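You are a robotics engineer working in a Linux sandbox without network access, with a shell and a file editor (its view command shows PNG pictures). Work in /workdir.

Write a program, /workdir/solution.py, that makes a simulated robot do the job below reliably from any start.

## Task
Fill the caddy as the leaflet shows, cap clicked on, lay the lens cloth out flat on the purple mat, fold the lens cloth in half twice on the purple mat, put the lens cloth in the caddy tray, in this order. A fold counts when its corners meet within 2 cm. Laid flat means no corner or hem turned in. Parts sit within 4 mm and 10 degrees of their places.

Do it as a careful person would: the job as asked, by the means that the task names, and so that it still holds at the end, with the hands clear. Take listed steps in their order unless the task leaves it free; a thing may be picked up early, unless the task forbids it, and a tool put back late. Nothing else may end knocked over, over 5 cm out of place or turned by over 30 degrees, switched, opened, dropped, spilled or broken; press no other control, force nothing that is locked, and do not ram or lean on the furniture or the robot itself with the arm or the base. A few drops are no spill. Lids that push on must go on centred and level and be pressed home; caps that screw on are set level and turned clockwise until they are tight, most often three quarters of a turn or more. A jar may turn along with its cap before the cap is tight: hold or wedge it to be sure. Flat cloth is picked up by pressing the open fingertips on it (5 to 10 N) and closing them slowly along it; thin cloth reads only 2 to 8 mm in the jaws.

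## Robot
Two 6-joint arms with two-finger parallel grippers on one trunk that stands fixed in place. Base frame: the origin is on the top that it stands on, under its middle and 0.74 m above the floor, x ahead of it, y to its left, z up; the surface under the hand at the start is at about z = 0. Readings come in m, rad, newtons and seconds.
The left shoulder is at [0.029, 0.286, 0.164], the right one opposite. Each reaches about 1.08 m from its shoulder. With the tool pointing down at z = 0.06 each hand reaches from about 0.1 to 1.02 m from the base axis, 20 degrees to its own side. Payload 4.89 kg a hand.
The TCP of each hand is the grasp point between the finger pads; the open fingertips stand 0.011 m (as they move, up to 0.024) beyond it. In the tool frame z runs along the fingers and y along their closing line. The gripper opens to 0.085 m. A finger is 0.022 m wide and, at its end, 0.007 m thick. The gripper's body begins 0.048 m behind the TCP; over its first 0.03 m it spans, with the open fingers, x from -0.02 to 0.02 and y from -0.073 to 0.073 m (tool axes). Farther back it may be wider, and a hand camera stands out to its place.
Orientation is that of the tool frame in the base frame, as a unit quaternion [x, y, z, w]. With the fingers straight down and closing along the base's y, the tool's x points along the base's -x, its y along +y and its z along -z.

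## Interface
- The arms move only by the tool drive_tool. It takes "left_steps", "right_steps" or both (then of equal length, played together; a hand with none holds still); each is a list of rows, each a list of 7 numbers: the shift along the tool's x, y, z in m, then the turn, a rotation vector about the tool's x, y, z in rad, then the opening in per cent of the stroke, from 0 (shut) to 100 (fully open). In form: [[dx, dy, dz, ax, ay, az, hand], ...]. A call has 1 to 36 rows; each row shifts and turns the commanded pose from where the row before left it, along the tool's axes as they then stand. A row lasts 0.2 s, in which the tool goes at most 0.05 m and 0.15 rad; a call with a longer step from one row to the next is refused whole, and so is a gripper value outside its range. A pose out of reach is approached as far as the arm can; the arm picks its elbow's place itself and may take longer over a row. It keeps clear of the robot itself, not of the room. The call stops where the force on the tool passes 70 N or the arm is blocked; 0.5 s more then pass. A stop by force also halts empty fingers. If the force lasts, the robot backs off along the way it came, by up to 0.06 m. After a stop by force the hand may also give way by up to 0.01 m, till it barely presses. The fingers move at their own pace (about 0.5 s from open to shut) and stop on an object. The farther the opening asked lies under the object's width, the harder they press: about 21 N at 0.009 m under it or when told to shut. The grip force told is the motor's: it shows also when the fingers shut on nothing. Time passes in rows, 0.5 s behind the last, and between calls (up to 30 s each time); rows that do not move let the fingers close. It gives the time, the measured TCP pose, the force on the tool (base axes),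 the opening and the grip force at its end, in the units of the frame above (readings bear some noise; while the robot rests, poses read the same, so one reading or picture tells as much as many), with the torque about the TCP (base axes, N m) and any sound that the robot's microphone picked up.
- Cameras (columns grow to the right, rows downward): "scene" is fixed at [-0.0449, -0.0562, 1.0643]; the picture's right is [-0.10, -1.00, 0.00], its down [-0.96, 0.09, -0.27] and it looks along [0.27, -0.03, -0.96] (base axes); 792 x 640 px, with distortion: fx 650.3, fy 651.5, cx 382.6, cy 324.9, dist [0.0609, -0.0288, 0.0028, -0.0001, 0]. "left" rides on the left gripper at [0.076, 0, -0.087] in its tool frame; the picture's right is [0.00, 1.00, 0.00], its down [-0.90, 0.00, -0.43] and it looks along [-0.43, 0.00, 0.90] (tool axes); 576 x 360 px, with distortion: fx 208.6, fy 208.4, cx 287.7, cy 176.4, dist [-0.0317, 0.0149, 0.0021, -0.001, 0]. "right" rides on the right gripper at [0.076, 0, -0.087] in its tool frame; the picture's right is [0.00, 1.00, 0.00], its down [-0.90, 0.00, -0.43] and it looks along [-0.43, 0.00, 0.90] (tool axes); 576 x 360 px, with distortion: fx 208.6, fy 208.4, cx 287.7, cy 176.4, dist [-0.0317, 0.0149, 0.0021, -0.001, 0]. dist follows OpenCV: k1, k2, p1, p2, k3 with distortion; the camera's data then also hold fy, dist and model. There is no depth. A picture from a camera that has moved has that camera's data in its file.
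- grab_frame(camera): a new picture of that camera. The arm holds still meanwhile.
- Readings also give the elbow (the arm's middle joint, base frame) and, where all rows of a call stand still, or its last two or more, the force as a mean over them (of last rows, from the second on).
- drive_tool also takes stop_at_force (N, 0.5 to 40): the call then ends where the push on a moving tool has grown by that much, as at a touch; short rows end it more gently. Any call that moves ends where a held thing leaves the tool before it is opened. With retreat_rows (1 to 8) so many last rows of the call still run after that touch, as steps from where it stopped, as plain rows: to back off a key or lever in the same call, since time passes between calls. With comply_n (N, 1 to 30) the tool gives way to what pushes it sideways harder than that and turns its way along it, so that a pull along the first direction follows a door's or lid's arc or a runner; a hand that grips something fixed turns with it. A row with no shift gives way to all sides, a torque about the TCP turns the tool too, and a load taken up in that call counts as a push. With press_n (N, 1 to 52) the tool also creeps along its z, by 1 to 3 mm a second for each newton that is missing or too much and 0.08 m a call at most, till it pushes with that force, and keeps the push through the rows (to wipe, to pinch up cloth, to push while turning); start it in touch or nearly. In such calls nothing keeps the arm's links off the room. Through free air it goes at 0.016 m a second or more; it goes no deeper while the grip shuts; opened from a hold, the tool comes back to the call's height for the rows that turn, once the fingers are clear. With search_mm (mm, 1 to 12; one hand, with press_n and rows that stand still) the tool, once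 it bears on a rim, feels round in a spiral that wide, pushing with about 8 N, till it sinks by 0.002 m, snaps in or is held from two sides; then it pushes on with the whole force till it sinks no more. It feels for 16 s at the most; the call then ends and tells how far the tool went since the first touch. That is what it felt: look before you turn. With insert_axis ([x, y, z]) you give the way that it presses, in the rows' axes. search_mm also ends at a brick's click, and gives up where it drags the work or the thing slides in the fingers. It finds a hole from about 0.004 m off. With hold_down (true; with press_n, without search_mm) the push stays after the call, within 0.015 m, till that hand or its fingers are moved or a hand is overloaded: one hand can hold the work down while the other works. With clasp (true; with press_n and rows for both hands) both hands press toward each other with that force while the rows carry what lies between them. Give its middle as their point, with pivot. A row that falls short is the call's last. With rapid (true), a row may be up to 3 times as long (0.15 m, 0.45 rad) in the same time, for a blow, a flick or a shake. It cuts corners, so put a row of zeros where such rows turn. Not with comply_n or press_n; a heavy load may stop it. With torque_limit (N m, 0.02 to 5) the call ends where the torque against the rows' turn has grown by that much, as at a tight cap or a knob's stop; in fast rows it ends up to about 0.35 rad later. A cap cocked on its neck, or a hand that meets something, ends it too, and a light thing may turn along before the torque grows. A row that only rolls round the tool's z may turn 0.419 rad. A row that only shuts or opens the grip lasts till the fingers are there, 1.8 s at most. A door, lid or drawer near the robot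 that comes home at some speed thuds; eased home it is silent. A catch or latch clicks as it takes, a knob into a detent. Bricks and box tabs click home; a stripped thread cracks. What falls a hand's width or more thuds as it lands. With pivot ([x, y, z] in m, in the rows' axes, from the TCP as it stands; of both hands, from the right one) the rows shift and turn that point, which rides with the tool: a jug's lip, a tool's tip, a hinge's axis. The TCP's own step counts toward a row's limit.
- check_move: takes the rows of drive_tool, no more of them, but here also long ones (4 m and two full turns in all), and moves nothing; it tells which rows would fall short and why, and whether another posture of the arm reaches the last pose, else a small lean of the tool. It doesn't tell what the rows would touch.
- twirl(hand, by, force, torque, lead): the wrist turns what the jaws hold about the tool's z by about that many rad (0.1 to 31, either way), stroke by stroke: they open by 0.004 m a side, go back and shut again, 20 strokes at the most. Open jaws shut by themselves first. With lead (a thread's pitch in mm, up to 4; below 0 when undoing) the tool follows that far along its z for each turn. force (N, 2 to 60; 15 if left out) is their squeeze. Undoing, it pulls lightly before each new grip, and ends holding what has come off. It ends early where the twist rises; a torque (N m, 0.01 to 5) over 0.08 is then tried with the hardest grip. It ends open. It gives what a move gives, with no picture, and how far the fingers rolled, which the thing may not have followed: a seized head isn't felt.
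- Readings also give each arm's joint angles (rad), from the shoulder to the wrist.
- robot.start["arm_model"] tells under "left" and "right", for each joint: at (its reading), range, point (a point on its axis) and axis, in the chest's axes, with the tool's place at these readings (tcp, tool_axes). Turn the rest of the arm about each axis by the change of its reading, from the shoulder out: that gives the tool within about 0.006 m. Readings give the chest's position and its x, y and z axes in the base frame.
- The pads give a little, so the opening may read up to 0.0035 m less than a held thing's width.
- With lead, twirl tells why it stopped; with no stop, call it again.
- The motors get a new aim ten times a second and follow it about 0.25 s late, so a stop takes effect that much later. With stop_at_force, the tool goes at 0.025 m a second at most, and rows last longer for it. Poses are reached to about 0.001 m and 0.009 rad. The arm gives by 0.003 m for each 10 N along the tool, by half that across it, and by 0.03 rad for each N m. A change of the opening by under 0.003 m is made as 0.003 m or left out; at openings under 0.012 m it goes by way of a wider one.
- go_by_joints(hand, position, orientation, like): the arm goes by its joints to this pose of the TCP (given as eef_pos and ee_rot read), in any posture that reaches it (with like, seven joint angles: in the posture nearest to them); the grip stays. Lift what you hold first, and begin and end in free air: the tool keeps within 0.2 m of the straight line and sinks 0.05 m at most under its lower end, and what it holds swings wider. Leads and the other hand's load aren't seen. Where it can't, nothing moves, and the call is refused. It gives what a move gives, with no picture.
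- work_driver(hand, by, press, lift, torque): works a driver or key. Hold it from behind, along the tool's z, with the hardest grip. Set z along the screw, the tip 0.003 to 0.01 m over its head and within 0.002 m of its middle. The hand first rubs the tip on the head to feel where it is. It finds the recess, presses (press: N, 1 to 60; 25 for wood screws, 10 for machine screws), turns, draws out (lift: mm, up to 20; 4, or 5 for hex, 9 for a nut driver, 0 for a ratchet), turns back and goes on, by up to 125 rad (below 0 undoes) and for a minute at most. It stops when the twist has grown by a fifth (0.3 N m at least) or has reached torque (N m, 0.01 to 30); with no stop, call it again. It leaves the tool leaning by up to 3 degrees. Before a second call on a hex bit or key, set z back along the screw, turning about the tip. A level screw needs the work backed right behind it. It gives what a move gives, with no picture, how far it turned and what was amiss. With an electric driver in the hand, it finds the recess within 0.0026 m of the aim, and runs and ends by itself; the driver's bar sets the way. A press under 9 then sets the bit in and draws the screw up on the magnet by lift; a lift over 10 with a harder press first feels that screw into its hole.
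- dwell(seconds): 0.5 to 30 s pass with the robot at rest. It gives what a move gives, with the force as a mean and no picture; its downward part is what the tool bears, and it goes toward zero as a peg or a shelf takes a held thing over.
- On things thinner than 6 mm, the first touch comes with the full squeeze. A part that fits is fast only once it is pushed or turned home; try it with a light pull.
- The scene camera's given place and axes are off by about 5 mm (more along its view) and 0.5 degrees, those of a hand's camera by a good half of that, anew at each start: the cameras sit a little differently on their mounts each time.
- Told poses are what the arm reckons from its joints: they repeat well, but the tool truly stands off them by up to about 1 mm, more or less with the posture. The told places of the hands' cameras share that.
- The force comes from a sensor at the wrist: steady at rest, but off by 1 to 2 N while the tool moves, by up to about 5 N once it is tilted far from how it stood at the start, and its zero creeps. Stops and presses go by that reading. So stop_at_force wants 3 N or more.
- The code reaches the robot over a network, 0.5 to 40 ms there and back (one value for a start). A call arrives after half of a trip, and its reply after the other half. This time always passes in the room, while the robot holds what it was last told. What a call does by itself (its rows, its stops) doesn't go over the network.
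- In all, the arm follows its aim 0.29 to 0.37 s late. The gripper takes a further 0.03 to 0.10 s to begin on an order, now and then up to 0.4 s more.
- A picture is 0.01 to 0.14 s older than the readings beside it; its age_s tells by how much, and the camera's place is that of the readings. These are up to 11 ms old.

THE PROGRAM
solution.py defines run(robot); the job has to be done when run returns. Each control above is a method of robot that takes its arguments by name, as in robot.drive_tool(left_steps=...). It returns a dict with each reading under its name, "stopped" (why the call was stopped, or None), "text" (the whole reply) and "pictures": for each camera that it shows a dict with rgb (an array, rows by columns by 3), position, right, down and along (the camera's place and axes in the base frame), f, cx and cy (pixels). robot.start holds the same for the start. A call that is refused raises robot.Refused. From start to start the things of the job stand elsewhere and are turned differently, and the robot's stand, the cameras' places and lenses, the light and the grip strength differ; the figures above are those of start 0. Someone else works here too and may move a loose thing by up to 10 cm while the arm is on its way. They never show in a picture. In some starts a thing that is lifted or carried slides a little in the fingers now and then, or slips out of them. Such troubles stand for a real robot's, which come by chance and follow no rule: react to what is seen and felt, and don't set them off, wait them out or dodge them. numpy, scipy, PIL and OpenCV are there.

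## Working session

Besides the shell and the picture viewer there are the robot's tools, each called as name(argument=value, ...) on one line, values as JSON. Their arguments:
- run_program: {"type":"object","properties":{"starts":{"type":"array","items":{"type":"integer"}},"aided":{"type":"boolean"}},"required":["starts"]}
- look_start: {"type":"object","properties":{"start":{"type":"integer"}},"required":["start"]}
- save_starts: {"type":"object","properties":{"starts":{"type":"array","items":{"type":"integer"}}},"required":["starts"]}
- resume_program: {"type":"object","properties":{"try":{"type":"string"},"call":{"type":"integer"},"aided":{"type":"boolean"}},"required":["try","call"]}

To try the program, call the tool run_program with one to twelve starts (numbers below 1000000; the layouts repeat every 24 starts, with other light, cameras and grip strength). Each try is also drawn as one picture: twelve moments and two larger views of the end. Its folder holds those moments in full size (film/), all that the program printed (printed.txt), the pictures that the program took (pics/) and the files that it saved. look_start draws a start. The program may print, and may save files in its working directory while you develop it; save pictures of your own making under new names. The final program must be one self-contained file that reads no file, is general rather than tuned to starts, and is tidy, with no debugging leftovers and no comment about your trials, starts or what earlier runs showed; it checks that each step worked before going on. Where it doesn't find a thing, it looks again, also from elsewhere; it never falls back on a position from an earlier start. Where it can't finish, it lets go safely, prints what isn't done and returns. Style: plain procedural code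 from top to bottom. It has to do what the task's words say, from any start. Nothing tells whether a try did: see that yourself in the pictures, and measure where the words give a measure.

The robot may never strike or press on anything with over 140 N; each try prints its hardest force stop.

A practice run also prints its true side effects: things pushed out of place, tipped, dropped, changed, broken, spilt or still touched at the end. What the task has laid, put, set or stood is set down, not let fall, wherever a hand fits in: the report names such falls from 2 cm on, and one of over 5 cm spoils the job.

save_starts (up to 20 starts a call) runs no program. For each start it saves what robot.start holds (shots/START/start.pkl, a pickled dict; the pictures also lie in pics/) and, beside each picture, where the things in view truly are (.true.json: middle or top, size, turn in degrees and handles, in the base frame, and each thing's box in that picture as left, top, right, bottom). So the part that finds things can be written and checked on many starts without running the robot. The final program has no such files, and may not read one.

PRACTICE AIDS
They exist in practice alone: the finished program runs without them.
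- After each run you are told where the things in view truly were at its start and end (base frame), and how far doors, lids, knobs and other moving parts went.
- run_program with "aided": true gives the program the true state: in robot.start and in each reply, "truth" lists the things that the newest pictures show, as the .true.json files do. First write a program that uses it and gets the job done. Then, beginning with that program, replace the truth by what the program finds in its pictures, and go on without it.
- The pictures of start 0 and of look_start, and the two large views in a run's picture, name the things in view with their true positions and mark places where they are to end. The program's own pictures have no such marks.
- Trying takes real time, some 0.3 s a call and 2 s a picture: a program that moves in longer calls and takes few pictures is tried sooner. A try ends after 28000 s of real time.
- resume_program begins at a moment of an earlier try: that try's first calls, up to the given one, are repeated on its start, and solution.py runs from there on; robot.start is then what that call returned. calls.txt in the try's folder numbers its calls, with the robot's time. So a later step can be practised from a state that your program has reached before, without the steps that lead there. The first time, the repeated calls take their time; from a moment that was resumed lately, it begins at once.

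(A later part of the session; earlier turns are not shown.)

```bash
cd /workdir && cat src/cloth.py
```

```text
# ---------------------------------------------------------------- seeing the cloth

SIDE_SEEN = 0.266       # between neighbouring corners of the flat cloth's outline, which rounds them a little
DIAGONAL_SEEN = 0.376
FLAT_AREA = 0.0725
STEP = 0.002            # spacing of the points of an outline


def cloth_outline(pic, z=0.004):
    """The cloth's outline in plan, anticlockwise and evenly spaced, or None."""
    grid = plan_grid(on_mat(-0.08, 0.0), (0.42, 0.5), 0.001)
    mask = largest(from_above(pic, cv2.GaussianBlur(yellow(pic), (0, 0), 0.7), grid, z) > 0.5)
    if mask.sum() < 2000:
        return None
    line = ndimage.gaussian_filter1d(outline_of(mask, grid), 1.5, axis=0, mode="wrap")
    line = line if area_of(line) > 0 else line[::-1]
    run = np.append(0, np.cumsum(np.linalg.norm(np.diff(line, axis=0, append=line[:1]), axis=1)))
    even = np.arange(0, run[-1], STEP)
    return np.stack([np.interp(even, run[:-1], line[:, k], period=run[-1]) for k in (0, 1)], -1)


def area_of(line):
    following = np.roll(line, -1, 0)
    return float(np.sum(line[:, 0] * following[:, 1] - line[:, 1] * following[:, 0]) / 2)


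def tips_of(line):
    """The outline's convex corners: their indices and inner angles."""
    back, ahead = (np.roll(line, k * 15, 0) - np.roll(line, k * 3, 0) for k in (1, -1))
    angle = (np.arctan2(back[:, 1], back[:, 0]) - np.arctan2(ahead[:, 1], ahead[:, 0])) % (2 * np.pi)
    a, b = np.roll(line, 10, 0) - line, np.roll(line, -10, 0) - line
    sharp = (np.arctan2(a[:, 1], a[:, 0]) - np.arctan2(b[:, 1], b[:, 0])) % (2 * np.pi)
    peaks = np.flatnonzero((sharp == ndimage.minimum_filter1d(sharp, 21, mode="wrap")) & (sharp < 2.6))
    return {i: angle[i] for i in peaks}


def corners_of(line):
    """The corners of a box-like outline: near right, far right, far left, near left."""
    turn = wrap(4 * np.radians(cv2.minAreaRect(line.astype(np.float32))[2])) / 4
    return np.array([line[np.argmax(line @ way(turn + k))] for k in np.radians([-135, -45, 45, 135])])


def inside(line, points):
    contour = line.astype(np.float32)
    return np.array([cv2.pointPolygonTest(contour, (float(x), float(y)), False) > 0 for x, y in points])


def crossing(line, a, b):
    """Where the straight line from a to b meets the outline at its two ends."""
    u = unit(b - a)
    s = (line[np.abs((line - a) @ across(u)) < 0.015] - a) @ u
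    return [a + u * np.median(s[half]) for half in (s < np.mean(s), s >= np.mean(s))]


def stand_by(hand):
    return pose([*on_mat(0.08, 0.38 * SIDE[hand]), 0.3], -1.57 if hand == "left" else 0.0)


def raised(hand, z):
    return at_height(here(hand), max(z, here(hand)[2]))


def view_cloth():
    """With both hands off it, the cloth's outline as seen from above the mat."""
    drive({"left": [raised("left", 0.16), stand_by("left")],
           "right": [raised("right", 0.16), pose([*on_mat(-0.01, 0.0), 0.36], 0.0)]}, grip=STROKE)
    line = cloth_outline(look("right"))
    debug_view(line)
    return line


def find_heap():
    """The cloth's outline from close above it, wherever on the table it lies."""
    park("left")
    for dx, dy, z, heading in ((-0.1, 0.17, 0.25, 2.3), (0.0, 0.0, 0.36, 0.0), (0.1, 0.25, 0.36, 0.0), (0.1, -0.25, 0.36, 0.0)):
        travel("right", pose([*on_mat(dx, dy), z], heading), 0.2, grip=STROKE)
        line = cloth_outline(look("right"), 0.012)
        if line is None:
            continue
        for heading in (2.6, 1.6, 0.0):
            above = pose([*(line.mean(0) + [0.06, -0.01] if heading else line.mean(0) + [0.03, 0.0]), 0.2], heading)
            if not shortfall({"right": route_to("right", above, 0.2)}):
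                travel("right", above, 0.2)
                closer = cloth_outline(look("right"), 0.012)
                return line if closer is None else closer
        return line
    raise Trouble("the lens cloth was not found")


# ---------------------------------------------------------------- holding the cloth

TOUCH = 0.026           # height of the TCP when the shut fingertips touch the mat
PINCH = 0.04            # opening from which the fingers gather a ridge of cloth


def has_cloth(hand):
    return width(hand) > 0.0008


def clears(q, opening):
    """Whether the hand at this pose clears the caddy's rim and the parts."""
    fingers = placed(q[[0, 1, 3]], list(product((-0.015, 0.015), np.linspace(-1, 1, 9) * (opening / 2 + 0.016))))
    return hand_clearance(q, opening) > 0.006 and not np.any(within(S["caddy"], CADDY_SIZE, fingers) & ~over_tray(fingers))


def has_room(q, opening):
    """Whether the hand at this pose is clear, with its camera over the mat."""
    return clears(q, opening) and over_mat(q[:2] - 0.1 * way(q[3]), -0.05)


def approach(goals):
    return {h: [raised(h, 0.14), at_height(q, 0.14), q] for h, q in goals.items()}


def come_over(goals, opening):
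    drive({h: route[:2] for h, route in approach(goals).items()}, grip=opening)


def press_down(hands, newtons=6):
    """Let the fingertips sink till they bear on what is under them."""
    for _ in range(3):
        still(hands, {h: [S["grip"][h]] * 4 for h in hands}, press_n=newtons)
        if all(force(h)[2] > newtons / 2 for h in hands):
            return


def pinch(goals, opening=PINCH, tries=3):
    """Press the open fingertips on the cloth and shut them; a hand that stays empty tries again, wider."""
    for _ in range(tries):
        hands = list(goals)
        drive({h: [at_height(q, q[2] + 0.03), at_height(q, q[2] + 0.004)] for h, q in goals.items()}, grip=opening)
        press_down(hands)
        still(hands, [0.0] * 2, press_n=6)
        drive({h: [shifted(h, [0, 0, 0.02])] for h in hands}, hold=1)
        say("pinch")
        goals = {h: q for h, q in goals.items() if not has_cloth(h)}
        if not goals:
            return True
        opening += 0.008
    return False


def release(hands):
    """Open the fingers and rise."""
    still(hands, [0.03] * 2)
    drive({h: [shifted(h, [0, 0, 0.008])] for h in hands})
    drive({h: [shifted(h, [0, 0, 0.03]), at_height(here(h), 0.14)] for h in hands}, grip=0.04)


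def move_pair(*stands, **options):
    """Lead both hands through the stands; if the cloth leaves one of them, they still go on to the last."""
    reply = drive({h: [stand[h] for stand in stands] for h in HANDS}, **options)
    if "left the tool" in (reply["stopped"] or "") and "stop_at_force" not in options:
        reply = drive({h: [stands[-1][h]] for h in HANDS}, **options)
    return reply


def lift_off():
    move_pair({h: shifted(h, [0, 0, 0.008]) for h in HANDS}, {h: shifted(h, [0, 0, 0.05]) for h in HANDS})


def play(tracks, openings, **options):
    """Lead the hands through their poses, one to a row, while the fingers follow the openings."""
    S["grip"].update({h: openings[-1] for h in tracks})
    return note(S["robot"].drive_tool(**{h + "_steps": rows_between(h, t, openings) for h, t in tracks.items()}, **options))


def on_fingertip(point, heading, inward, lean, opening, offset):
    """The pose, fingers leaning inward, that has this point at the fingertips, offset inward from their middle."""
    q = pose(point, heading, lean * inward)
    q[:3] -= offset * np.append(np.cos(lean) * inward, np.sin(lean)) + (0.024 - 1.5 * opening ** 2) * axes_of(q)[:, 2]
    return q


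def on_outer_finger(point, heading, inward, lean, opening):
    return on_fingertip(point, heading, inward, lean, opening, -opening / 2 - 0.007)


def good_footing(line, xy, heading, opening):
    """Whether both fingertips come down on the cloth, and on one level: the mat's edge is a step."""
    marks = [placed(np.array([*xy, heading]), [[s, side * (opening / 2 + t)] for s in (-0.009, -0.003, 0.003, 0.009) for t in (0.0, 0.005)])
             for side in (-1, 1)]
    return (all(inside(line, mark).mean() >= 0.6 for mark in marks)
            and all(len({over_mat(mark, margin).any() for mark in marks}) == 1 for margin in (-0.003, 0.003)))


def beside_tip(line, tip, sense):
    """A pinch on the edge that leaves this tip in the given sense, as near to the tip as there is footing."""
    for run in range(14, 40, 2):
        a, b = (line[(tip + sense * k) % len(line)] for k in (run - 11, run + 13))
        inward = sense * across(unit(b - a))
        for depth in (0.007, 0.012):
            spot = (a + b) / 2 + depth * inward
            if good_footing(line, spot, angle_of(inward), PINCH):
                return pose([*spot, TOUCH], angle_of(-inward))
    return None


def flipped(q, half_turns):
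    return q + np.array([0, 0, 0, np.pi * half_turns, 0, 0])


def missed_before(xy):
    return sum(dist(xy, spot) < 0.015 for spot in S["missed"])


# ---------------------------------------------------------------- laying the cloth flat

def draw_out():
    """Pinch the heap beside one of its tips, let it hang, and draw it out as a tail over the mat."""
    for _ in range(3):
        line = find_heap()
        pinches = [(angle, beside_tip(line, tip, sense)) for tip, angle in tips_of(line).items() for sense in (1, -1)]
        options = [(angle - 8 * q[0] + 3 * missed_before(q[:2]), flipped(q, k)) for angle, q in pinches if q is not None for k in (0, 1)]
        for _, q in sorted(options, key=lambda option: option[0]):
            if abs(roll_of("right", q)) < ROLL_RANGE - 0.1 and clears(q, PINCH) and not shortfall({"right": route_to("right", q, 0.14)}):
                travel("right", at_height(q, 0.14), grip=PINCH)
                if pinch({"right": q}, tries=2):
                    go("right", at_height(here("right"), 0.44))
                    go("right", pose([*on_mat(0.0, 0.24), 0.44], 0.0), hold=2)
                    go("right", pose([*on_mat(-0.03, -0.13), TOUCH + 0.008], 0.0), step=0.035)
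                    release(["right"])
                    travel("left", stand_by("left"), 0.3)
                    S["trail"], S["missed"] = np.array([0.0, 1.0]), []
                    return
                S["missed"].append(q[:2])
                release(["right"])
                break
    raise Trouble("the lens cloth could not be picked up")


def edge_options(line):
    """Pairs of the outline's tips, best first: the more they look like the ends of one hem, the better."""
    tips, options = tips_of(line), []
    for i, first in tips.items():
        for j, second in tips.items():
            length = dist(line[i], line[j])
            arc = np.roll(line, -i, 0)[:(j - i) % len(line) + 1]
            if not 0.17 < length < 0.31 or len(arc) * STEP > 1.6 * length:
                continue
            bulge = np.abs((arc - line[i]) @ across(unit(line[i] - line[j]))).max()
            behind = sorted((line @ S["trail"]).max() - line[[i, j]] @ S["trail"])
            options.append((abs(SIDE_SEEN - length) / 0.02 + bulge / 0.012 + (abs(first - 1.57) + abs(second - 1.57)) / 0.5
                            + behind[0] / 0.015 + behind[1] / 0.15, i, j))
    return sorted(options)


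def plan_spread(line):
    """Pinches for both hands at the ends of an edge, and the sense in which to lay the cloth; or None."""
    plans = []
    for cost, i, j in edge_options(line)[:6]:
        ends = [beside_tip(line, i, 1), beside_tip(line, j, -1)]
        if any(q is None for q in ends) or dist(ends[0][:2], ends[1][:2]) < 0.14:
            continue
        for order, sense in ((ends, -1), (ends[::-1], 1)):
            turn = wrap(angle_of(order[0][:2] - order[1][:2]) - np.pi / 2)
            for flips in ((0, 0), (0, 1), (1, 0), (1, 1)):
                goals = {h: flipped(q, k) for h, q, k in zip(HANDS, order, flips)}
                laid = {h: pose([*on_mat(0.12 * sense, 0.02 + 0.11 * SIDE[h]), TOUCH], q[3] - turn) for h, q in goals.items()}
                roll = max(max(abs(roll_of(h, q) - t * turn) for t in (0, 1)) for h, q in goals.items())
                if abs(turn) < 1.9 and roll < ROLL_RANGE - 0.15 and all(clears(q, PINCH) for q in [*goals.values(), *laid.values()]):
                    plans.append((cost + 0.3 * abs(turn) + 0.3 * sum(flips) + 3 * sum(missed_before(q[:2]) for q in ends)
                                  + sum(not has_room(q, PINCH) for q in [*goals.values(), *laid.values()]), goals, sense))
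    for cost, goals, sense in sorted(plans, key=lambda plan: plan[0])[:16]:
        if not shortfall(approach(goals)):
            log("plan %.1f" % cost, sense)
            return goals, sense
    return None


def stroke_apart():
    """Open the fingers on the mat so that the outer ones stroke the held corners out flat."""
    press_down(HANDS, 3)
    openings = [0.012, 0.012, *np.linspace(0.016, 0.056, 11), *[0.056] * 4]
    strokes = [0.012, 0.013, *np.linspace(0.018, 0.062, 11), *np.linspace(0.065, 0.074, 4)]
    tracks = {}
    for h in HANDS:
        q, inward = here(h), -SIDE[h] * way(S["mat"][2] + np.pi / 2)
        tracks[h] = [on_outer_finger(at(q[:2] - stroke * inward, q[2] - 0.024), q[3], inward, 0.0, opening)
                     for stroke, opening in zip(strokes, openings)]
    play(tracks, openings[:1] + openings[:-1], press_n=6)
    say("stroked")
    lift_off()


def spread(goals, sense):
    """Lift the cloth by the ends of an edge, draw it taut, and lay it down trailing over the mat."""
    come_over(goals, PINCH)
    if not pinch(goals):
        S["missed"] += [q[:2] for h, q in goals.items() if not has_cloth(h)]
        drive({h: [shifted(h, [0, 0, -0.015])] for h in HANDS})
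        return release(HANDS)
    a, b = here("left")[:2], here("right")[:2]
    span, turn = dist(a, b), wrap(angle_of(a - b) - np.pi / 2)
    headings = {h: here(h)[3] - turn for h in HANDS}

    def stand(middle, z, span, turn=S["mat"][2]):
        return {h: pose([*(middle + SIDE[h] * span / 2 * way(np.pi / 2 + turn)), z], headings[h] + turn) for h in HANDS}

    start, over = on_mat(-0.16 * sense, 0.02), ((a + b) / 2 + on_mat(0.0, 0.02)) / 2
    move_pair(stand(over, 0.2, span, turn * 0.8), stand((over + start) / 2, 0.33, span - 0.005, turn * 0.4),
              stand(start, 0.33, span - 0.01), hold=2)
    say("taut", move_pair(stand(start, 0.33, 0.4), step=0.004, stop_at_force=3.0))
    span = dist(here("left")[:2], here("right")[:2]) - 0.007 if all(has_cloth(h) for h in HANDS) else 0.2
    y = max(0.015, span / 2 - 0.11)
    end = on_mat(0.11 * sense, y)
    move_pair(stand(start, 0.33, span))
    move_pair(stand(start, 0.28, span), stand(on_mat(0.06 * sense, y), 0.075, span), stand(end, 0.055, span), step=0.025)
    move_pair(stand(end, 0.047, span), stand(end, TOUCH + 0.003, max(span - 0.02, 0.14)), step=0.008)
    stroke_apart()
    S["trail"], S["missed"] = np.array([-sense, 0.0]), []


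def draw_along(goals, shifts, newtons, step):
    """Press the fingertips on the cloth and draw them along it; tells whether the arms reach."""
    if shortfall({h: route + [goals[h] + np.pad(shifts[h], (0, 4))] for h, route in approach(goals).items()}):
        return False
    come_over(goals, 0.03)
    move_pair({h: at_height(q, q[2] + 0.003) for h, q in goals.items()})
    press_down(HANDS, newtons)
    move_pair({h: shifted(h, [*shifts[h], 0.0]) for h in HANDS}, step=step, press_n=newtons)
    lift_off()
    say("drawn")
    return True


def leaning_on(spot, heading, toward, lean):
    """The pose, fingers leaning toward that side, at which the lower corners of their tips touch the spot."""
    return pose([*(spot + (0.011 * np.cos(lean) - 0.023 * np.sin(lean)) * toward), TOUCH + 0.002], heading, lean * toward)


def slides_for(line):
    """Ways to slide the cloth along the mat, best first: the direction, the two leading corners and their shifts."""
    c, slides = corners_of(line), []
    for k, limit in enumerate((0.15, 0.157, 0.17, 0.157)):
        ahead = way(S["mat"][2] + (k - 1) * np.pi / 2)
        first, second, third, fourth = np.roll(c, -k, 0)
        aside = np.clip(((first + second) / 2 - on_mat(0.0, 0.01)) @ across(ahead), -0.018, 0.018)
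        middle = S["mat"][:2] + limit * ahead + (aside + (on_mat(0.0, 0.01) - S["mat"][:2]) @ across(ahead)) * across(ahead)
        shifts = [middle - 0.139 * across(ahead) - first, middle + 0.139 * across(ahead) - second]
        spans = [dist(*crossing(line, first + t * (second - first), fourth + t * (third - fourth))) for t in (0.15, 0.5, 0.85)]
        room = np.mean(shifts, axis=0) @ ahead
        if room > 0.012 and max(np.linalg.norm(shifts, axis=1)) < 0.13:
            slides.append((np.mean(spans) + min(spans) - 0.3 * room, ahead, [first, second], shifts))
    return [slide[1:] for slide in sorted(slides, key=lambda slide: slide[0])]


def smooth(line):
    """Slide the cloth by two corners while drawing them apart, which unrolls its hems and irons out its ridges."""
    for ahead, corners, shifts in slides_for(line):
        heading = angle_of(across(ahead))
        heading += np.pi * (way(heading) @ [1.0, -1.0] < 0)
        outward = [-across(ahead), across(ahead)]
        for lean, ends in product((0.25, 0.12, 0.0), ((0, 1), (1, 0))):
            goals = {h: leaning_on(corners[k] - 0.04 * ahead - 0.02 * outward[k], heading, outward[k], lean) for h, k in zip(HANDS, ends)}
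            moves = {h: shifts[k] for h, k in zip(HANDS, ends)}
            if (goals["left"][1] > goals["right"][1] - 0.1 and all(clears(q + t * np.pad(moves[h], (0, 4)), 0.03) for h, q in goals.items() for t in (0, 1))
                    and draw_along(goals, moves, 5, 0.01)):
                log("smooth", np.round(ahead), lean, ends, np.round(1000 * np.array(shifts)).ravel())
                S["trail"] = -ahead
                return True
    return False


def lacks_of(c):
    """By how much each pair of corners lies closer together than on the flat cloth."""
    return [(DIAGONAL_SEEN if j == i + 2 else SIDE_SEEN) - dist(c[i], c[j]) for i in range(4) for j in range(i + 1, 4)]


def bluntness(line, corner):
    """How far the outline stays from the point where the two hems at this corner would meet."""
    i = np.argmin(np.linalg.norm(line - corner, axis=1))
    hems = [line[(i + sense * np.arange(9, 26)) % len(line)] for sense in (1, -1)]
    normals = [np.linalg.svd(hem - hem.mean(0))[2][1] for hem in hems]
    point = np.linalg.lstsq(normals, [n @ hem.mean(0) for n, hem in zip(normals, hems)], rcond=None)[0]
    return np.linalg.norm(line - point, axis=1).min()


def lies_flat(line):
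    c = corners_of(line)
    return (area_of(line) > 0.99 * FLAT_AREA and max(lacks_of(c)) < 0.007 and over_mat(c).all()
            and max(bluntness(line, corner) for corner in c) < 0.01)


def gains(shortages):
    """Whether smoothing is still worth while, by the share of the area that was missing after each stroke."""
    return shortages[-1] < 0.26 and len(shortages) < 12 and (len(shortages) < 4 or shortages[-1] < 0.75 * shortages[-4])


def lay_flat():
    """Spread and smooth the cloth till its outline is the whole square; gives that outline."""
    shortages, idle = [], 0
    for _ in range(80):
        line = view_cloth()
        if line is None or over_mat(line).mean() < 0.4 or idle > 2:
            draw_out()
            shortages, idle = [], 0
            continue
        if lies_flat(line):
            return line
        debug_time()
        shortages.append(1.0 - area_of(line) / FLAT_AREA)
        if gains(shortages) and smooth(line):
            continue
        plan = plan_spread(line)
        if plan:
            spread(*plan)
        shortages, idle = [], 3 if not plan else idle + 1 if S["missed"] else 0
    raise Trouble("the lens cloth could not be laid flat")
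```

```bash
cd /workdir && cat src/fold.py src/dbg.py src/exp.py; cat st.py; cat dev.py
```

```text
# ---------------------------------------------------------------- folding

HALF = 0.137            # width of the cloth folded evenly, as it is seen from its open edge
STRIP = 0.009           # the lower layer is left this much longer, so that it can be pinched


def view_edge(spot, inward):
    """A slanting picture of the cloth's edge at this spot, from outside."""
    drive({"left": [raised("left", 0.16), stand_by("left")], "right": [raised("right", 0.16)] * 2}, grip=STROKE)
    travel("right", pose([*(spot + 0.045 * inward), 0.1], angle_of(inward), 0.3 * inward), 0.14)
    return look("right")


def hem_inset(pic, spot, inward):
    """How far inside the edge at this spot an upper layer's hem casts its line of shadow, or None."""
    depths, run = np.arange(-0.012, 0.06, 0.0005), np.arange(-0.024, 0.025, 0.002)
    r, g, _ = channels(pic, 0.5)
    mask, darkest, inset = yellow(pic), 0.08, None
    for slope in np.arange(-0.2, 0.21, 0.05):
        grid = spot + (depths[:, None, None] + slope * run[:, None]) * inward + run[:, None] * across(inward)
        light = np.log(from_above(pic, r + g, grid, 0.004) + 1).mean(1)
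        cloth = from_above(pic, mask, grid, 0.004).mean(1) > 0.5
        shadow = (ndimage.grey_closing(light, 11) - light) * (np.cumsum(cloth) > 4)
        if shadow.max() > darkest:
            darkest, inset = shadow.max(), depths[shadow.argmax()] - depths[cloth.argmax()]
    return inset


def carry_and_lay(crease, drag):
    """Lift the cloth by its fold line, and lay it down trailing so that the line ends at that place."""
    held = {h: here(h) for h in HANDS}
    a, b = (q[:2] for q in held.values())
    turn = wrap(2 * (angle_of(across(drag)) - angle_of(a - b))) / 2
    spin = np.array([0, 0, turn])

    def stand(back, z):
        return {h: pose([*(crease - back * drag + placed(spin, q[:2] - (a + b) / 2)), z], q[3] + turn, placed(spin, q[4:]))
                for h, q in held.items()}

    move_pair({h: at_height(q, 0.17) for h, q in held.items()}, stand(0.17, 0.17), step=0.02, hold=2)
    say("hang")
    move_pair(stand(0.17, 0.15), stand(0.02, 0.05), stand(0.0, TOUCH + 0.005), step=0.015)
    say("laid")
    release(HANDS)
    S["trail"] = -drag


def fold_on(goals, opening, crease, drag):
    """Pinch both ends of a fold line and fold the cloth on it; tells whether both hands got hold."""
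    come_over(goals, opening)
    if not pinch(goals, opening, 2):
        drive({h: [shifted(h, [0, 0, -0.015])] for h in HANDS})
        release(HANDS)
        return False
    snap("left", "held"); snap("right", "held"); say("held")
    carry_and_lay(crease, drag)
    return True


def first_fold(line):
    """Fold the flat cloth on the line between the middles of its side hems, the crease toward the robot."""
    c = corners_of(line)
    ends = dict(zip(("right", "left"), crossing(line, (c[0] + c[1]) / 2, (c[2] + c[3]) / 2)))
    u = unit(ends["left"] - ends["right"])
    goals = {h: pose([*(ends[h] - SIDE[h] * 0.011 * u), TOUCH], angle_of(-u)) for h in HANDS}
    return fold_on(goals, 0.036, on_mat(-0.075, 0.02), way(S["mat"][2] + np.pi))


def set_strip():
    """Slide the upper layer till an even strip of the lower one shows at the open edge; gives the outline, or None."""
    inward = way(S["mat"][2] + np.pi)
    edge = on_mat(0.055, 0.02)
    for _ in range(6):
        pic = view_edge(edge, inward)
        line = cloth_outline(pic)
        if line is None:
            return None
        c = corners_of(line)
        if not (0.25 < dist(c[1], c[2]) < 0.3 and 0.033 < area_of(line) < 0.046):
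            return None
        edge, inward = (c[1] + c[2]) / 2, across(unit(c[2] - c[1]))
        sections = [crossing(line, spot, spot + inward) for spot in (edge + side * 0.075 * across(inward) for side in (1, -1))]
        strips = [hem_inset(pic, hem, inward) or (0.0 if dist(hem, crease) < HALF + 0.006 else 2 * (HALF - dist(hem, crease)))
                  for hem, crease in sections]
        log("strips", np.round(1000 * np.array(strips), 1), "widths", [round(1000 * dist(*s), 1) for s in sections]); say("strip")
        if abs(np.mean(strips) - STRIP) < 0.002 and abs(strips[0] - strips[1]) < 0.005:
            return line
        pulls = np.clip(STRIP - np.array(strips), -0.025, 0.025)
        spots = [crease - 0.04 * inward if np.mean(pulls) > 0 else hem + (strip + 0.025) * inward
                 for (hem, crease), strip in zip(sections, strips)]
        goals = {h: pose([*spot, TOUCH + 0.002], angle_of(-inward)) for h, spot in zip(("right", "left"), spots)}
        if not draw_along(goals, {h: pull * inward for h, pull in zip(goals, pulls)}, 3, 0.004):
            return None
    return None


def second_fold(line):
    """Fold the doubled cloth across, held by its crease and by the lower layer's strip; the new crease toward the caddy."""
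    above = view_cloth()
    debug_top()
    if above is None:
        return False
    c = corners_of(above)
    inward = across(unit(c[2] - c[1]))
    spine = [np.mean(crossing(above, spot, spot + across(inward)), axis=0)
             for spot in (c[1] + c[2]) / 2 + np.arange(0.02, 0.12, 0.015)[:, None] * inward]
    hem, crease = crossing(line, np.mean(spine[:4], axis=0), np.mean(spine[3:], axis=0))
    log("spine", np.round(1000 * np.array(spine)[:, 1], 1), np.round(1000 * hem, 1), np.round(1000 * crease, 1))
    inward = unit(crease - hem)
    goals = {"left": leaning_on(hem, angle_of(inward), inward, 0.45),
             "right": leaning_on(crease - 0.01 * inward, angle_of(-inward), -inward, 0.2)}
    travel("right", at_height(goals["right"], 0.14), 0.14)
    return fold_on(goals, 0.036, on_mat(-0.02, -0.06), way(S["mat"][2] - np.pi / 2))


def folded_well():
    line = view_cloth()
    if line is None:
        return None
    c = corners_of(line)
    go("right", pose([*(line.mean(0) + [0.05, 0.0]), 0.14], 0.0)); snap("right", "top")
    u, v = way(S["mat"][2] + np.pi), way(S["mat"][2] - np.pi / 2)
    S["tag"] = "sideX"; view_edge(c[2] + 0.03 * v, u)
    S["tag"] = "sideD"; view_edge(c[2], unit(u + v))
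    S["tag"] = "sideY"; view_edge(c[2] + 0.03 * u, v)
    say("quarter"); log("SPREAD %.1f" % spread_of())
    if spread_of() < 30:
        tidy_exp()
        line = view_cloth()
    return line if spread_of() < 19 else None


# ---------------------------------------------------------------- into the tray

def grip_crease(hand, edge, inward, heading):
    """Hold the folded cloth down with one finger and sweep its crease up against that one with the other."""
    def stand(z, opening):
        lean = min(0.3, np.arcsin(0.005 / (opening + 0.007)))
        return on_fingertip(at(edge + 0.024 * inward, z), heading, inward, lean, opening, opening / 2)

    travel(hand, stand(0.011, 0.036), 0.14, grip=0.036)
    press_down([hand], 4)
    z = here(hand)[2] - stand(0.0, 0.036)[2]
    openings = [0.036, 0.032, 0.028, 0.024, 0.02, 0.016, 0.012, 0.012]
    play({hand: [stand(z, opening) for opening in openings[1:]]}, openings[:-1])
    go(hand, stand(z, 0.006), grip=0.0, hold=1)
    go(hand, shifted(hand, [0, 0, 0.02]), hold=1)
    say("gripped")
    return has_cloth(hand)


def into_tray(line):
    """Draw the folded cloth by its last crease over the caddy's rim and into the tray."""
    c = corners_of(line)
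    edge, far = crossing(line, (c[0] + c[1]) / 2, (c[2] + c[3]) / 2)
    inward = unit(far - edge)
    tray, along = placed(S["caddy"], TRAY), way(S["caddy"][2] + np.pi / 2)
    for hand, flip in (("right", 0), ("right", 1), ("left", 1), ("left", 0)):
        heading, final = angle_of(-across(inward)) + np.pi * flip, S["caddy"][2] + np.pi * flip
        route = [pose([*(edge - 0.02 * inward), 0.06], heading), pose([*(tray + 0.11 * along), 0.075], final),
                 pose([*(tray - 0.05 * along), 0.065], final), pose([*(tray - 0.058 * along), TOUCH + 0.008], final)]
        park(OTHER[hand])
        if not shortfall({hand: route_to(hand, route[0], 0.14) + route[1:]}):
            break
    else:
        raise Trouble("the caddy tray is out of reach")
    if grip_crease(hand, edge, inward, heading):
        snap(hand, "grip")
        go(hand, *route, step=0.012)
        say("in tray")
    release([hand])
    return hand


def in_tray(hand):
    """Whether all of the cloth lies in the caddy's tray, still folded."""
    travel(hand, pose([*placed(S["caddy"], [0.03, 0.0]), 0.2], S["caddy"][2]), 0.2, grip=STROKE)
    pic = look(hand)
    find_caddy(pic, 0.25)
    line = cloth_outline(pic, 0.012)
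    say("tray"); log("SPREAD %.1f" % spread_of(), None if line is None else (over_tray(line).mean(), area_of(line) / FLAT_AREA))
    return line is not None and over_tray(line, -0.003).all()


def stow_cloth():
    """Lay the cloth flat, fold it twice and put it in the tray; a fold that comes out badly is begun anew."""
    draw_out()
    for _ in range(10):
        line = lay_flat()
        if not first_fold(line) or (line := set_strip()) is None:
            continue
        if second_fold(line) and (line := folded_well()) is not None:
            if in_tray(into_tray(line)):
                return
            draw_out()
        debug_time()
    raise Trouble("the lens cloth could not be folded and put in the tray")
import time as _time, pickle as _pickle
_T0 = _time.time()
_N = {'brush': 'dust brush', 'tube': 'swab tube', 'bottle': 'mist bottle', 'cap': 'mist bottle cap'}
_TR = {}
def log(*a):
    with open("log.txt", "a") as f: print(*a, file=f)
def T(name):
    return _TR.get(_N.get(name, name))
def keep(p, cam, tag, truth=None):
    S["n"] = S.get("n", 0) + 1
    _pickle.dump(({**p, "gain": S["gain"].get(cam, np.ones(3, np.float32)), "mount": S["mount"].get(cam)}, truth, {k: v for k, v in S["last"].items() if k not in ("pictures", "truth", "text", "arm_model")}), open("v%03d_%s_%s.pkl" % (S["n"], cam, tag or ""), "wb"))
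def snap(cam, tag=None):
    S["tag"] = tag
    return look(cam) if cam != "scene" else S["robot"].grab_frame(camera=cam)["pictures"][cam]
class _Robot:
    def __init__(self, robot):
        self.r = robot; self.start = robot.start; self.Refused = robot.Refused; self.calls = 0
        for t in robot.start.get("truth", []): _TR[t["name"]] = t
    def __getattr__(self, name):
        def call(**k):
            r = getattr(self.r, name)(**k); self.calls += 1
            for t in r.get("truth", []): _TR[t["name"]] = t
            if name == "grab_frame":
                p = r["pictures"][k["camera"]]
                if k["camera"] not in S["gain"] and k["camera"] != "scene": S["gain"][k["camera"]] = grey_gain(p)
                keep(p, k["camera"], S.pop("tag", None) or __import__("sys")._getframe(3).f_code.co_name, r.get("truth"))
            elif name == "check_move":
                if "fall short" in r["text"]: log("  check:", r["text"][:150].replace("\n", " "))
            else:
                snd = [l for l in r["text"].split("\n") if "sound" in l.lower() or "heard" in l.lower()]
                if snd or (r.get("stopped") and "stop_at_force" not in k): log("  #%d t=%.0f STOP" % (self.calls, r["time_s"]), str(r.get("stopped"))[:160], snd)
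            return r
        return call
def restore():
    S.update(_pickle.loads(__import__("base64").b64decode(_STATE))); S["robot"].calls = _CALL0
def say(tag, r=None):
    _pickle.dump({k: v for k, v in S.items() if k not in ("robot", "last", "views", "n", "cloth", "grip")}, open("state_%d.pkl" % S["robot"].calls, "wb"))
    c = T("lens cloth") if S.get("cloth_log") else None
    f = lambda v: " ".join("%.0f" % (1000 * x) for x in v)
    log("[%s] #%d t=%.0f/%.0f" % (tag, S["robot"].calls, S["last"]["time_s"], _time.time() - _T0), " | ".join("%s %s h%.1f w%.1f" % (h[0], f(here(h)[:3]), here(h)[3], 1000 * width(h)) for h in HANDS if abs(here(h)[1]) < 0.85), ((r or {}).get("stopped") or "")[:70],
        ("C " + ", ".join(f(k) for k in c["own_corners"]) + " open %.2f top %.0f" % (c["lies_open"], 1000 * c["top_z"])) if c else "")
def debug_part(name, old, place):
    t = T(name)
    if t is None or place is None: return log("part", name, old, place)
    h = [k for k in HANDS if abs(here(k)[1]) < 0.85][0]
    u = way(here(h)[3]); e = place[:2] - t["centre"][:2]
    log("part", name, "survey err", np.round(1000 * (old[:2] - t["centre"][:2]), 1), "close err along %.1f across %.1f" % (1000 * e @ u, 1000 * e @ across(u)), "yaw %.1f" % (np.degrees(place[2]) - t["yaw"]) if name == "brush" else "")


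class _Enough(Exception): pass
def debug_view(line):
    say("view")
    if line is not None:
        c = corners_of(line); log("   area %.3f" % (area_of(line) / FLAT_AREA), "lacks", [int(round(1000 * v)) for v in lacks_of(c)], "blunt", [int(1000 * bluntness(line, k)) for k in c])
def debug_time():
    if S["last"]["time_s"] > S.get("limit", 1e9): raise _Enough()
def spread_of():
    c = np.array(T("lens cloth")["own_corners"])[:, :2]
    return 1000 * max(dist(a, b) for a in c for b in c)
def debug_top():
    K = np.array(T("lens cloth")["own_corners"]); o = np.argsort(K[:, 1])
    S["idx"] = [*o[2:][np.argsort(K[o[2:], 0])], *o[:2][np.argsort(K[o[:2], 0])][::-1]]


def tidy_exp():
    K = lambda: np.array(T("lens cloth")["own_corners"])[S["idx"]]
    def pat(heading, inset):
        q = pose([*(K()[:, :2].mean(0) - inset), TOUCH + 0.004], heading)
        travel("right", at_height(q, q[2] + 0.025), 0.1, grip=0.018); go("right", q, step=0.01)
        press_down(["right"], 8); still(["right"], [0.018] * 4, press_n=8); z = here("right")[2]
        go("right", shifted("right", [0, 0, 0.008]), shifted("right", [0, 0, 0.05]), hold=2)
        say("patted"); log("PAT", heading, inset, round(1000 * z))
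    def pull():
        k = K(); shift = (k[1, :2] + k[2, :2]) / 2 - k[0, :2] + [0.002, 0.002]
        q = pose([*(k[0, :2] - [0.035, 0.02]), TOUCH + 0.006], -np.pi / 2)
        travel("right", at_height(q, q[2] + 0.025), 0.1, grip=0.03); go("right", q, step=0.01)
        press_down(["right"], 3)
        go("right", shifted("right", [*shift, 0.0]), step=0.004, press_n=3)
        go("right", shifted("right", [0, 0, 0.008]), shifted("right", [0, 0, 0.05]), hold=2)
        say("tidied"); log("PULL", np.round(1000 * shift))
    if int(1e6 * abs(S["mat"][2])) % 2:
        pat(-np.pi / 2, [0.012, 0.008]); pull()
    else:
        pull(); pat(-np.pi / 2, [0.012, 0.008])
    pat(-np.pi / 2, [0.025, 0.022])
    k = K()[:, :2].mean(0); u, v = way(S["mat"][2] + np.pi), way(S["mat"][2] - np.pi / 2)
    S["tag"] = "againX"; view_edge(k + 0.03 * v, u)
    S["tag"] = "againY"; view_edge(k + 0.03 * u, v)


def run(robot):
    begin(_Robot(robot))
    S["limit"] = 750
    try:
        find_mat()
        fill_caddy()
        S["cloth_log"] = True
        stow_cloth()
        print("DONE %.0f" % S["last"]["time_s"])
    except (Trouble, _Enough) as e:
        log("TROUBLE", e); print("TROUBLE", e)
    say("end")
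import sys,glob,re
for d in sorted(glob.glob(f'runs/{sys.argv[1]}_*'),key=lambda f:int(f.split('start')[-1].split('_')[0])):
    out=[]; t=0
    for l in open(d+'/log.txt'):
        m=re.search(r' t=(\d+)',l); t=m[1] if m else t
        if l.startswith('sits cap'): out.append(f'cap@{t}')
        elif l.startswith('   area'): out.append(l.split()[1][1:4] if l.split()[1][0]=='0' else l.split()[1][:4])
        elif l.startswith('[taut'): out.append('|')
        elif l.startswith('smooth'): out.append({'[0.-1.]':'v','[-0.1.]':'^','[1.0.]':'>','[-1.-0.]':'<','[-1.0.]':'<','[0.1.]':'^','[-0.-1.]':'v','[1.-0.]':'>'}[l[7:l.index(']')+1].replace(' ','')]+{'0.25':'','0.12':"'",'0.0':'"'}[l[l.index(']')+1:].split()[0]])
        elif l.startswith('[held'): out.append(f'FOLD@{t}')
        elif l.startswith('strips'): out.append('s'+re.sub(r'\s+',',',re.search(r'\[\s*(.*?)\s*\]',l)[1]).join('()'))
        elif l.startswith('SPREAD'): out.append('<'+l.split()[1]+'>')
        elif l.startswith('[gripped'): out.append('TRAY')
        elif 'STOP' in l and '70' in l[:120] and 'force' in l: out.append('!70')
        elif l.startswith('TROUBLE'): out.append(l.strip())
    print(d.split('start')[-1]+':',' '.join(out),f'end@{t}')
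import pickle,glob,sys,os,json
for _f in ('motion','cam','see','room','find'): exec(open(f'src/{_f}.py').read())
def load(d,tag):
    return pickle.load(open(sorted(glob.glob(f'{d}/v*{tag}*.pkl'))[0],'rb'))
def tr(t,name):
    for x in t or []:
        if x['name']==name: return x
def runs(p): return sorted(glob.glob(f'runs/{p}_*'),key=lambda f:int(f.split('start')[-1].split('_')[0]))
def show(ims,cols,name='view/a.png'):
    ims=list(ims); H=max(i.shape[0] for i in ims); W=max(i.shape[1] for i in ims)
    out=[]
    for i in ims:
        if i.ndim==2: i=np.dstack([i]*3)
        c=np.zeros((H,W,3),np.uint8); c[:i.shape[0],:i.shape[1]]=np.clip(i,0,255); out.append(c)
    while len(out)%cols: out.append(np.zeros((H,W,3),np.uint8))
    cv2.imwrite(name,np.vstack([np.hstack(out[i:i+cols]) for i in range(0,len(out),cols)])[:,:,::-1])
NM={'brush':'dust brush','tube':'swab tube','bottle':'mist bottle','cap':'mist bottle cap'}
def pics(d,tag=''):
    for f in sorted(glob.glob(f'{d}/v*{tag}*.pkl')):
        p,t,r=pickle.load(open(f,'rb'))
        yield os.path.basename(f)[1:-4],(remounted(p,p['mount']) if p.get('mount') is not None else p),t,r
```

```bash
cd /workdir && python3 st.py 038; python3 st.py 037; cat mont.py plan.py seq.py | head -80; ls runs/038_start50 | head -30
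```

```text
50: cap@221 .26 | .29 | .61 | .85 v' .88 > .93 < .98 > .95 < .95 > .94 | .91 v' .93 ^ .43 .50 .18 .18 TROUBLE the lens cloth could not be picked up end@586
52: cap@217 .34 | .47 | .65 | .84 > .93 < .98 > .99 ^' .98 v' .96 | .89 v .94 ^ .39 .45 .16 .16 TROUBLE the lens cloth could not be picked up end@554
53: cap@186 .24 | .28 | .32 | .52 | .74 ^' .73 | .84 v' .96 ^' .95 v .98 ^' .95 | .88 v .90 ^ .99 v 1.00 FOLD@577 s(0.,0.) s(8.,6.) .50 FOLD@645 .24 <12.2> .24 TRAY <14.1> end@770
54: cap@140 .30 | .61 | .91 v' .93 ^' 1.00 v 1.00 FOLD@323 s(0.,0.) s(7.5,9.) .50 FOLD@393 .25 <13.2> .25 TRAY <12.4> end@525
57: TROUBLE the brush was not found end@218
61: TROUBLE the brush was not found end@144
62: cap@186 .27 | .32 | .26 | .51 | .87 v' .94 ^' .97 v' .99 ^' .99 v' .97 | .95 ^' .95 v' .99 FOLD@574 s(0.,0.) s(4.5,0.) s(8.5,10.) .49 FOLD@666 .27 <70.1> .27 .27 .35 TROUBLE end@761
63: cap@150 .31 | .39 | .52 | .90 v' .98 ^' .98 v .99 FOLD@373 s(0.,0.) s(7.,7.) .49 FOLD@440 .24 <12.2> .25 TRAY <14.4> end@551
64: cap@126 .23 | .33 | .71 | .83 ^ .85 v .98 ^' .94 v' .99 ^ .96 | .95 v .99 ^ .99 ^ .99 ^ .98 | .95 v' .95 ^ .99 v .96 | .96 v .99 ^ .99 ^ .99 ^ .99 | .94 v' .95 ^' .99 v .99 ^' .99 v .96 TROUBLE end@750
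65: cap@118 .29 | .48 | .64 | .86 ^' .87 v' .96 ^' .91 v' 1.00 ^ 1.00 FOLD@356 s(0.,0.) s(6.5,10.5) .49 FOLD@416 .23 <18.6> .23 .24 .23 .35 | .35 | .49 | .94 v .98 ^' 1.00 v .99 FOLD@713 s(0.,0.) s(7.,6.5) s(8.,7.) .48 FOLD@798 .27 <69.9> TROUBLE end@837
66: cap@121 .31 | .54 | .87 v' .92 ^' .97 v' .96 ^ .96 ^' .96 | .90 v' .96 > .92 < .99 > .96 | .91 v' .95 ^' 1.00 FOLD@519 s(0.,0.) s(7.5,8.) .49 FOLD@588 .24 <8.5> .24 TRAY <8.1> end@701
67: cap@140 .25 | .39 | .49 | .88 v' .93 ^ .98 v .99 ^ .99 FOLD@380 s(0.,0.) s(6.,8.) .49 FOLD@445 .24 <31.8> .24 .24 .12 .12 .21 .21 .15 .15 .33 | .49 | .86 TROUBLE end@779
48: TROUBLE the cap could not be put in its place end@230
50: cap@219 .26 | .27 | .31 | .35 | .38 | .65 | .84 .89 | .87 .90 | .87 .91 | .84 | .80 | TROUBLE end@705
51: cap@118 .22 | .47 | .82 .90 .94 .99 1.00 .98 .99 | .93 .99 1.01 1.01 FOLD@435 s(0.,0.) s(7.5,6.5) .50 FOLD@497 .25 <10.2> TRAY <14.0> end@563
52: cap@142 .24 | .39 | .82 | .94 1.00 FOLD@326 s(0.,0.) s(7.,8.5) .49 FOLD@388 .24 <12.4> TRAY <14.8> !70 .17 .17 .50 | .61 | .88 .96 .99 FOLD@708 s(0.,0.) s(7.,6.5) s(8.5,8.) .49 FOLD@793 .24 <16.8> TRAY <15.3> !70 TROUBLE end@928
54: cap@159 .30 | .76 | .89 .96 1.00 1.00 FOLD@344 s(0.,0.) s(7.,7.5) .50 FOLD@410 .25 <22.4> .25 .25 .22 | .42 | .64 | .81 | .77 | .77 | TROUBLE end@744
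55: cap@156 .46 | .74 | .92 .99 | .96 1.00 FOLD@387 s(0.,0.) s(6.5,6.) s(7.5,7.5) .49 FOLD@474 .24 <18.0> TRAY <17.8> end@544
57: cap@118 .31 | .32 | .53 | .78 | .88 | .88 .93 | .82 | .76 | .88 | .88 .91 .94 .94 .97 .93 | .91 .97 .96 TROUBLE end@705
58: cap@210 .32 | .35 | .40 | .81 | .82 | .89 .97 1.00 FOLD@488 s(0.,0.) s(7.,7.5) .49 FOLD@554 .24 <11.2> TRAY <10.4> end@621
59: cap@124 .27 | .38 | .68 | .93 .98 1.02 FOLD@318 s(0.,0.) s(7.,7.) .50 FOLD@389 .25 <13.0> TRAY <11.2> end@458
60: cap@151 .28 | .37 | .50 | .85 .87 | .82 | .92 | .87 | .90 .97 .99 .99 1.00 FOLD@550 s(0.,0.) s(8.,7.5) .50 FOLD@607 .24 <17.3> TRAY <18.0> end@674
62: cap@270 .34 | .42 | .45 | .83 .87 | .87 | .71 | .94 .97 .99 .97 .98 .95 | .82 | TROUBLE end@741
65: cap@153 .27 | .37 | .72 | .81 | .74 | .75 | .90 | .92 .95 .98 .99 .95 | .87 .87 | .93 .99 .97 TROUBLE end@705
import sys,glob,pickle,cv2,numpy as np,os
# usage: mont.py run [cols] [scale] [from] [to]
run=sys.argv[1]; cols=int(sys.argv[2]) if len(sys.argv)>2 else 3; sc=float(sys.argv[3]) if len(sys.argv)>3 else 1
d=sorted(glob.glob(f'runs/{run}*'))[0]
fs=sorted(glob.glob(d+'/v*.pkl'))
if len(sys.argv)>4:
    if sys.argv[4][0].isdigit() and len(sys.argv)>5: fs=[f for f in fs if int(sys.argv[4])<=int(os.path.basename(f)[1:4])<=int(sys.argv[5])]
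    else: fs=[f for f in fs if any(k in os.path.basename(f) for k in sys.argv[4].split(','))]
W,H=int(576*sc),int(360*sc); ims=[]
for f in fs:
    im=pickle.load(open(f,'rb'))[0]['rgb'][:,:,::-1]
    s=min(W/im.shape[1],H/im.shape[0]); im=cv2.resize(im,(int(im.shape[1]*s),int(im.shape[0]*s)),interpolation=cv2.INTER_AREA if s<1 else cv2.INTER_CUBIC)
    c=np.zeros((H,W,3),np.uint8); c[:im.shape[0],:im.shape[1]]=im[:H,:W]
    cv2.putText(c,os.path.basename(f)[1:-4],(3,14),0,0.5,(0,0,255),1); ims.append(c)
while len(ims)%cols: ims.append(np.zeros((H,W,3),np.uint8))
cv2.imwrite('view/a.png',np.vstack([np.hstack(ims[i:i+cols]) for i in range(0,len(ims),cols)]))
# plan.py RUNPREFIX tag cols [size]: plan views of the cloth with true corners
exec(open('dev.py').read())
ims=[]; size=int(sys.argv[4]) if len(sys.argv)>4 else 380; cols=int(sys.argv[3])
for d in (runs(sys.argv[1]) if '/' not in sys.argv[1] else sys.argv[1].split(',')):
    fs=sorted(glob.glob(d+'/state_*.pkl')); mat=pickle.load(open(fs[-1],'rb'))['mat']
    row=[]
    for n,p,t,r in pics(d,''):
        if not any(k in n for k in sys.argv[2].split(',')): continue
        c=tr(t,'lens cloth'); cell=0.42/size
        m=mat[:2].copy()
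        if 'tray' in n: m+=[-0.05,-0.29]
        g=plan_grid(m,(0.21,0.21),cell)[:size,:size]
        im=from_above(p,p['rgb'],g,0.004).copy()
        if c:
            for k in c['own_corners']:
                ij=((np.array(k[:2])-g[0,0])/cell).astype(int); cv2.circle(im,(int(ij[1]),int(ij[0])),2,(255,0,0),-1)
        cv2.putText(im,d.split('start')[-1]+':'+n[:3]+(' %.2f'%c['lies_open'] if c else ''),(3,14),0,0.5,(255,0,0),1)
        row.append(im)
    if len(sys.argv)>5: row=eval('row['+sys.argv[5]+']')
    while len(row)%cols and '/' not in sys.argv[1]: row.append(np.zeros((size,size,3),np.uint8))
    ims+=row
show(ims,cols)
# seq.py RUN: list the views with the action before each
exec(open('dev.py').read())
import re
def views(d):
    out=[]; last='out'
    for l in open(d+'/log.txt'):
        if l.startswith('[taut]'): last='spread'
        elif l.startswith('[drawn]'): last='drawn'
        elif l.startswith('[hang]'): last='fold'
        elif l.startswith('[pinch]'): last='miss'
        elif l.startswith('[view]'): out.append((last,int(re.search(r'#(\d+)',l)[1]))); last='?'
    return [(a,k,n,p,t) for (a,k),(n,p,t,r) in zip(out,pics(d,'view_cloth'))]
def plan_of(d,p,t,size=300,half=0.17,label=''):
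    c=tr(t,'lens cloth'); m=np.mean(c['own_corners'],0)[:2]; cell=2*half/size
    g=plan_grid(m,(half,half),cell)[:size,:size]
    im=from_above(p,p['rgb'],g,0.004).astype(float); 
    y=yellow(p)>0.5; im=np.clip(im*205/np.median(p['rgb'][...,0][y]),0,255); im=np.clip((im-90)*1.6+40,0,255).astype(np.uint8)
    for k in c['own_corners']:
        ij=((np.array(k[:2])-g[0,0])/cell).astype(int); cv2.circle(im,(int(ij[1]),int(ij[0])),2,(255,0,0),-1)
        cv2.putText(im,'%.0f'%(1000*k[2]),(int(ij[1])+4,int(ij[0])),0,0.4,(255,0,0),1)
    cv2.putText(im,label+' %.2f'%c['lies_open'],(size//5,size//2),0,0.5,(255,0,0),1)
    return im
if __name__=='__main__' and len(sys.argv)>1:
    ims=[]
    for d in runs(sys.argv[1]):
        for a,k,n,p,t in views(d):
            if a in sys.argv[2].split(',') and tr(t,'lens cloth')['lies_open']>float(sys.argv[3]):
                ims.append(plan_of(d,p,t,int(sys.argv[5]) if len(sys.argv)>5 else 280,label='%s:%s #%d'%(d.split('start')[-1],n[:3],k)))
    print(len(ims)); show(ims,int(sys.argv[4]))
calls.txt
film
film.png
log.txt
pics
printed.txt
solution.py
state_131.pkl
state_151.pkl
state_157.pkl
state_164.pkl
state_178.pkl
state_187.pkl
state_193.pkl
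state_195.pkl
state_200.pkl
state_203.pkl
state_209.pkl
state_211.pkl
state_216.pkl
state_219.pkl
state_225.pkl
state_229.pkl
state_231.pkl
state_236.pkl
state_239.pkl
state_248.pkl
state_250.pkl
state_256.pkl
state_258.pkl
```

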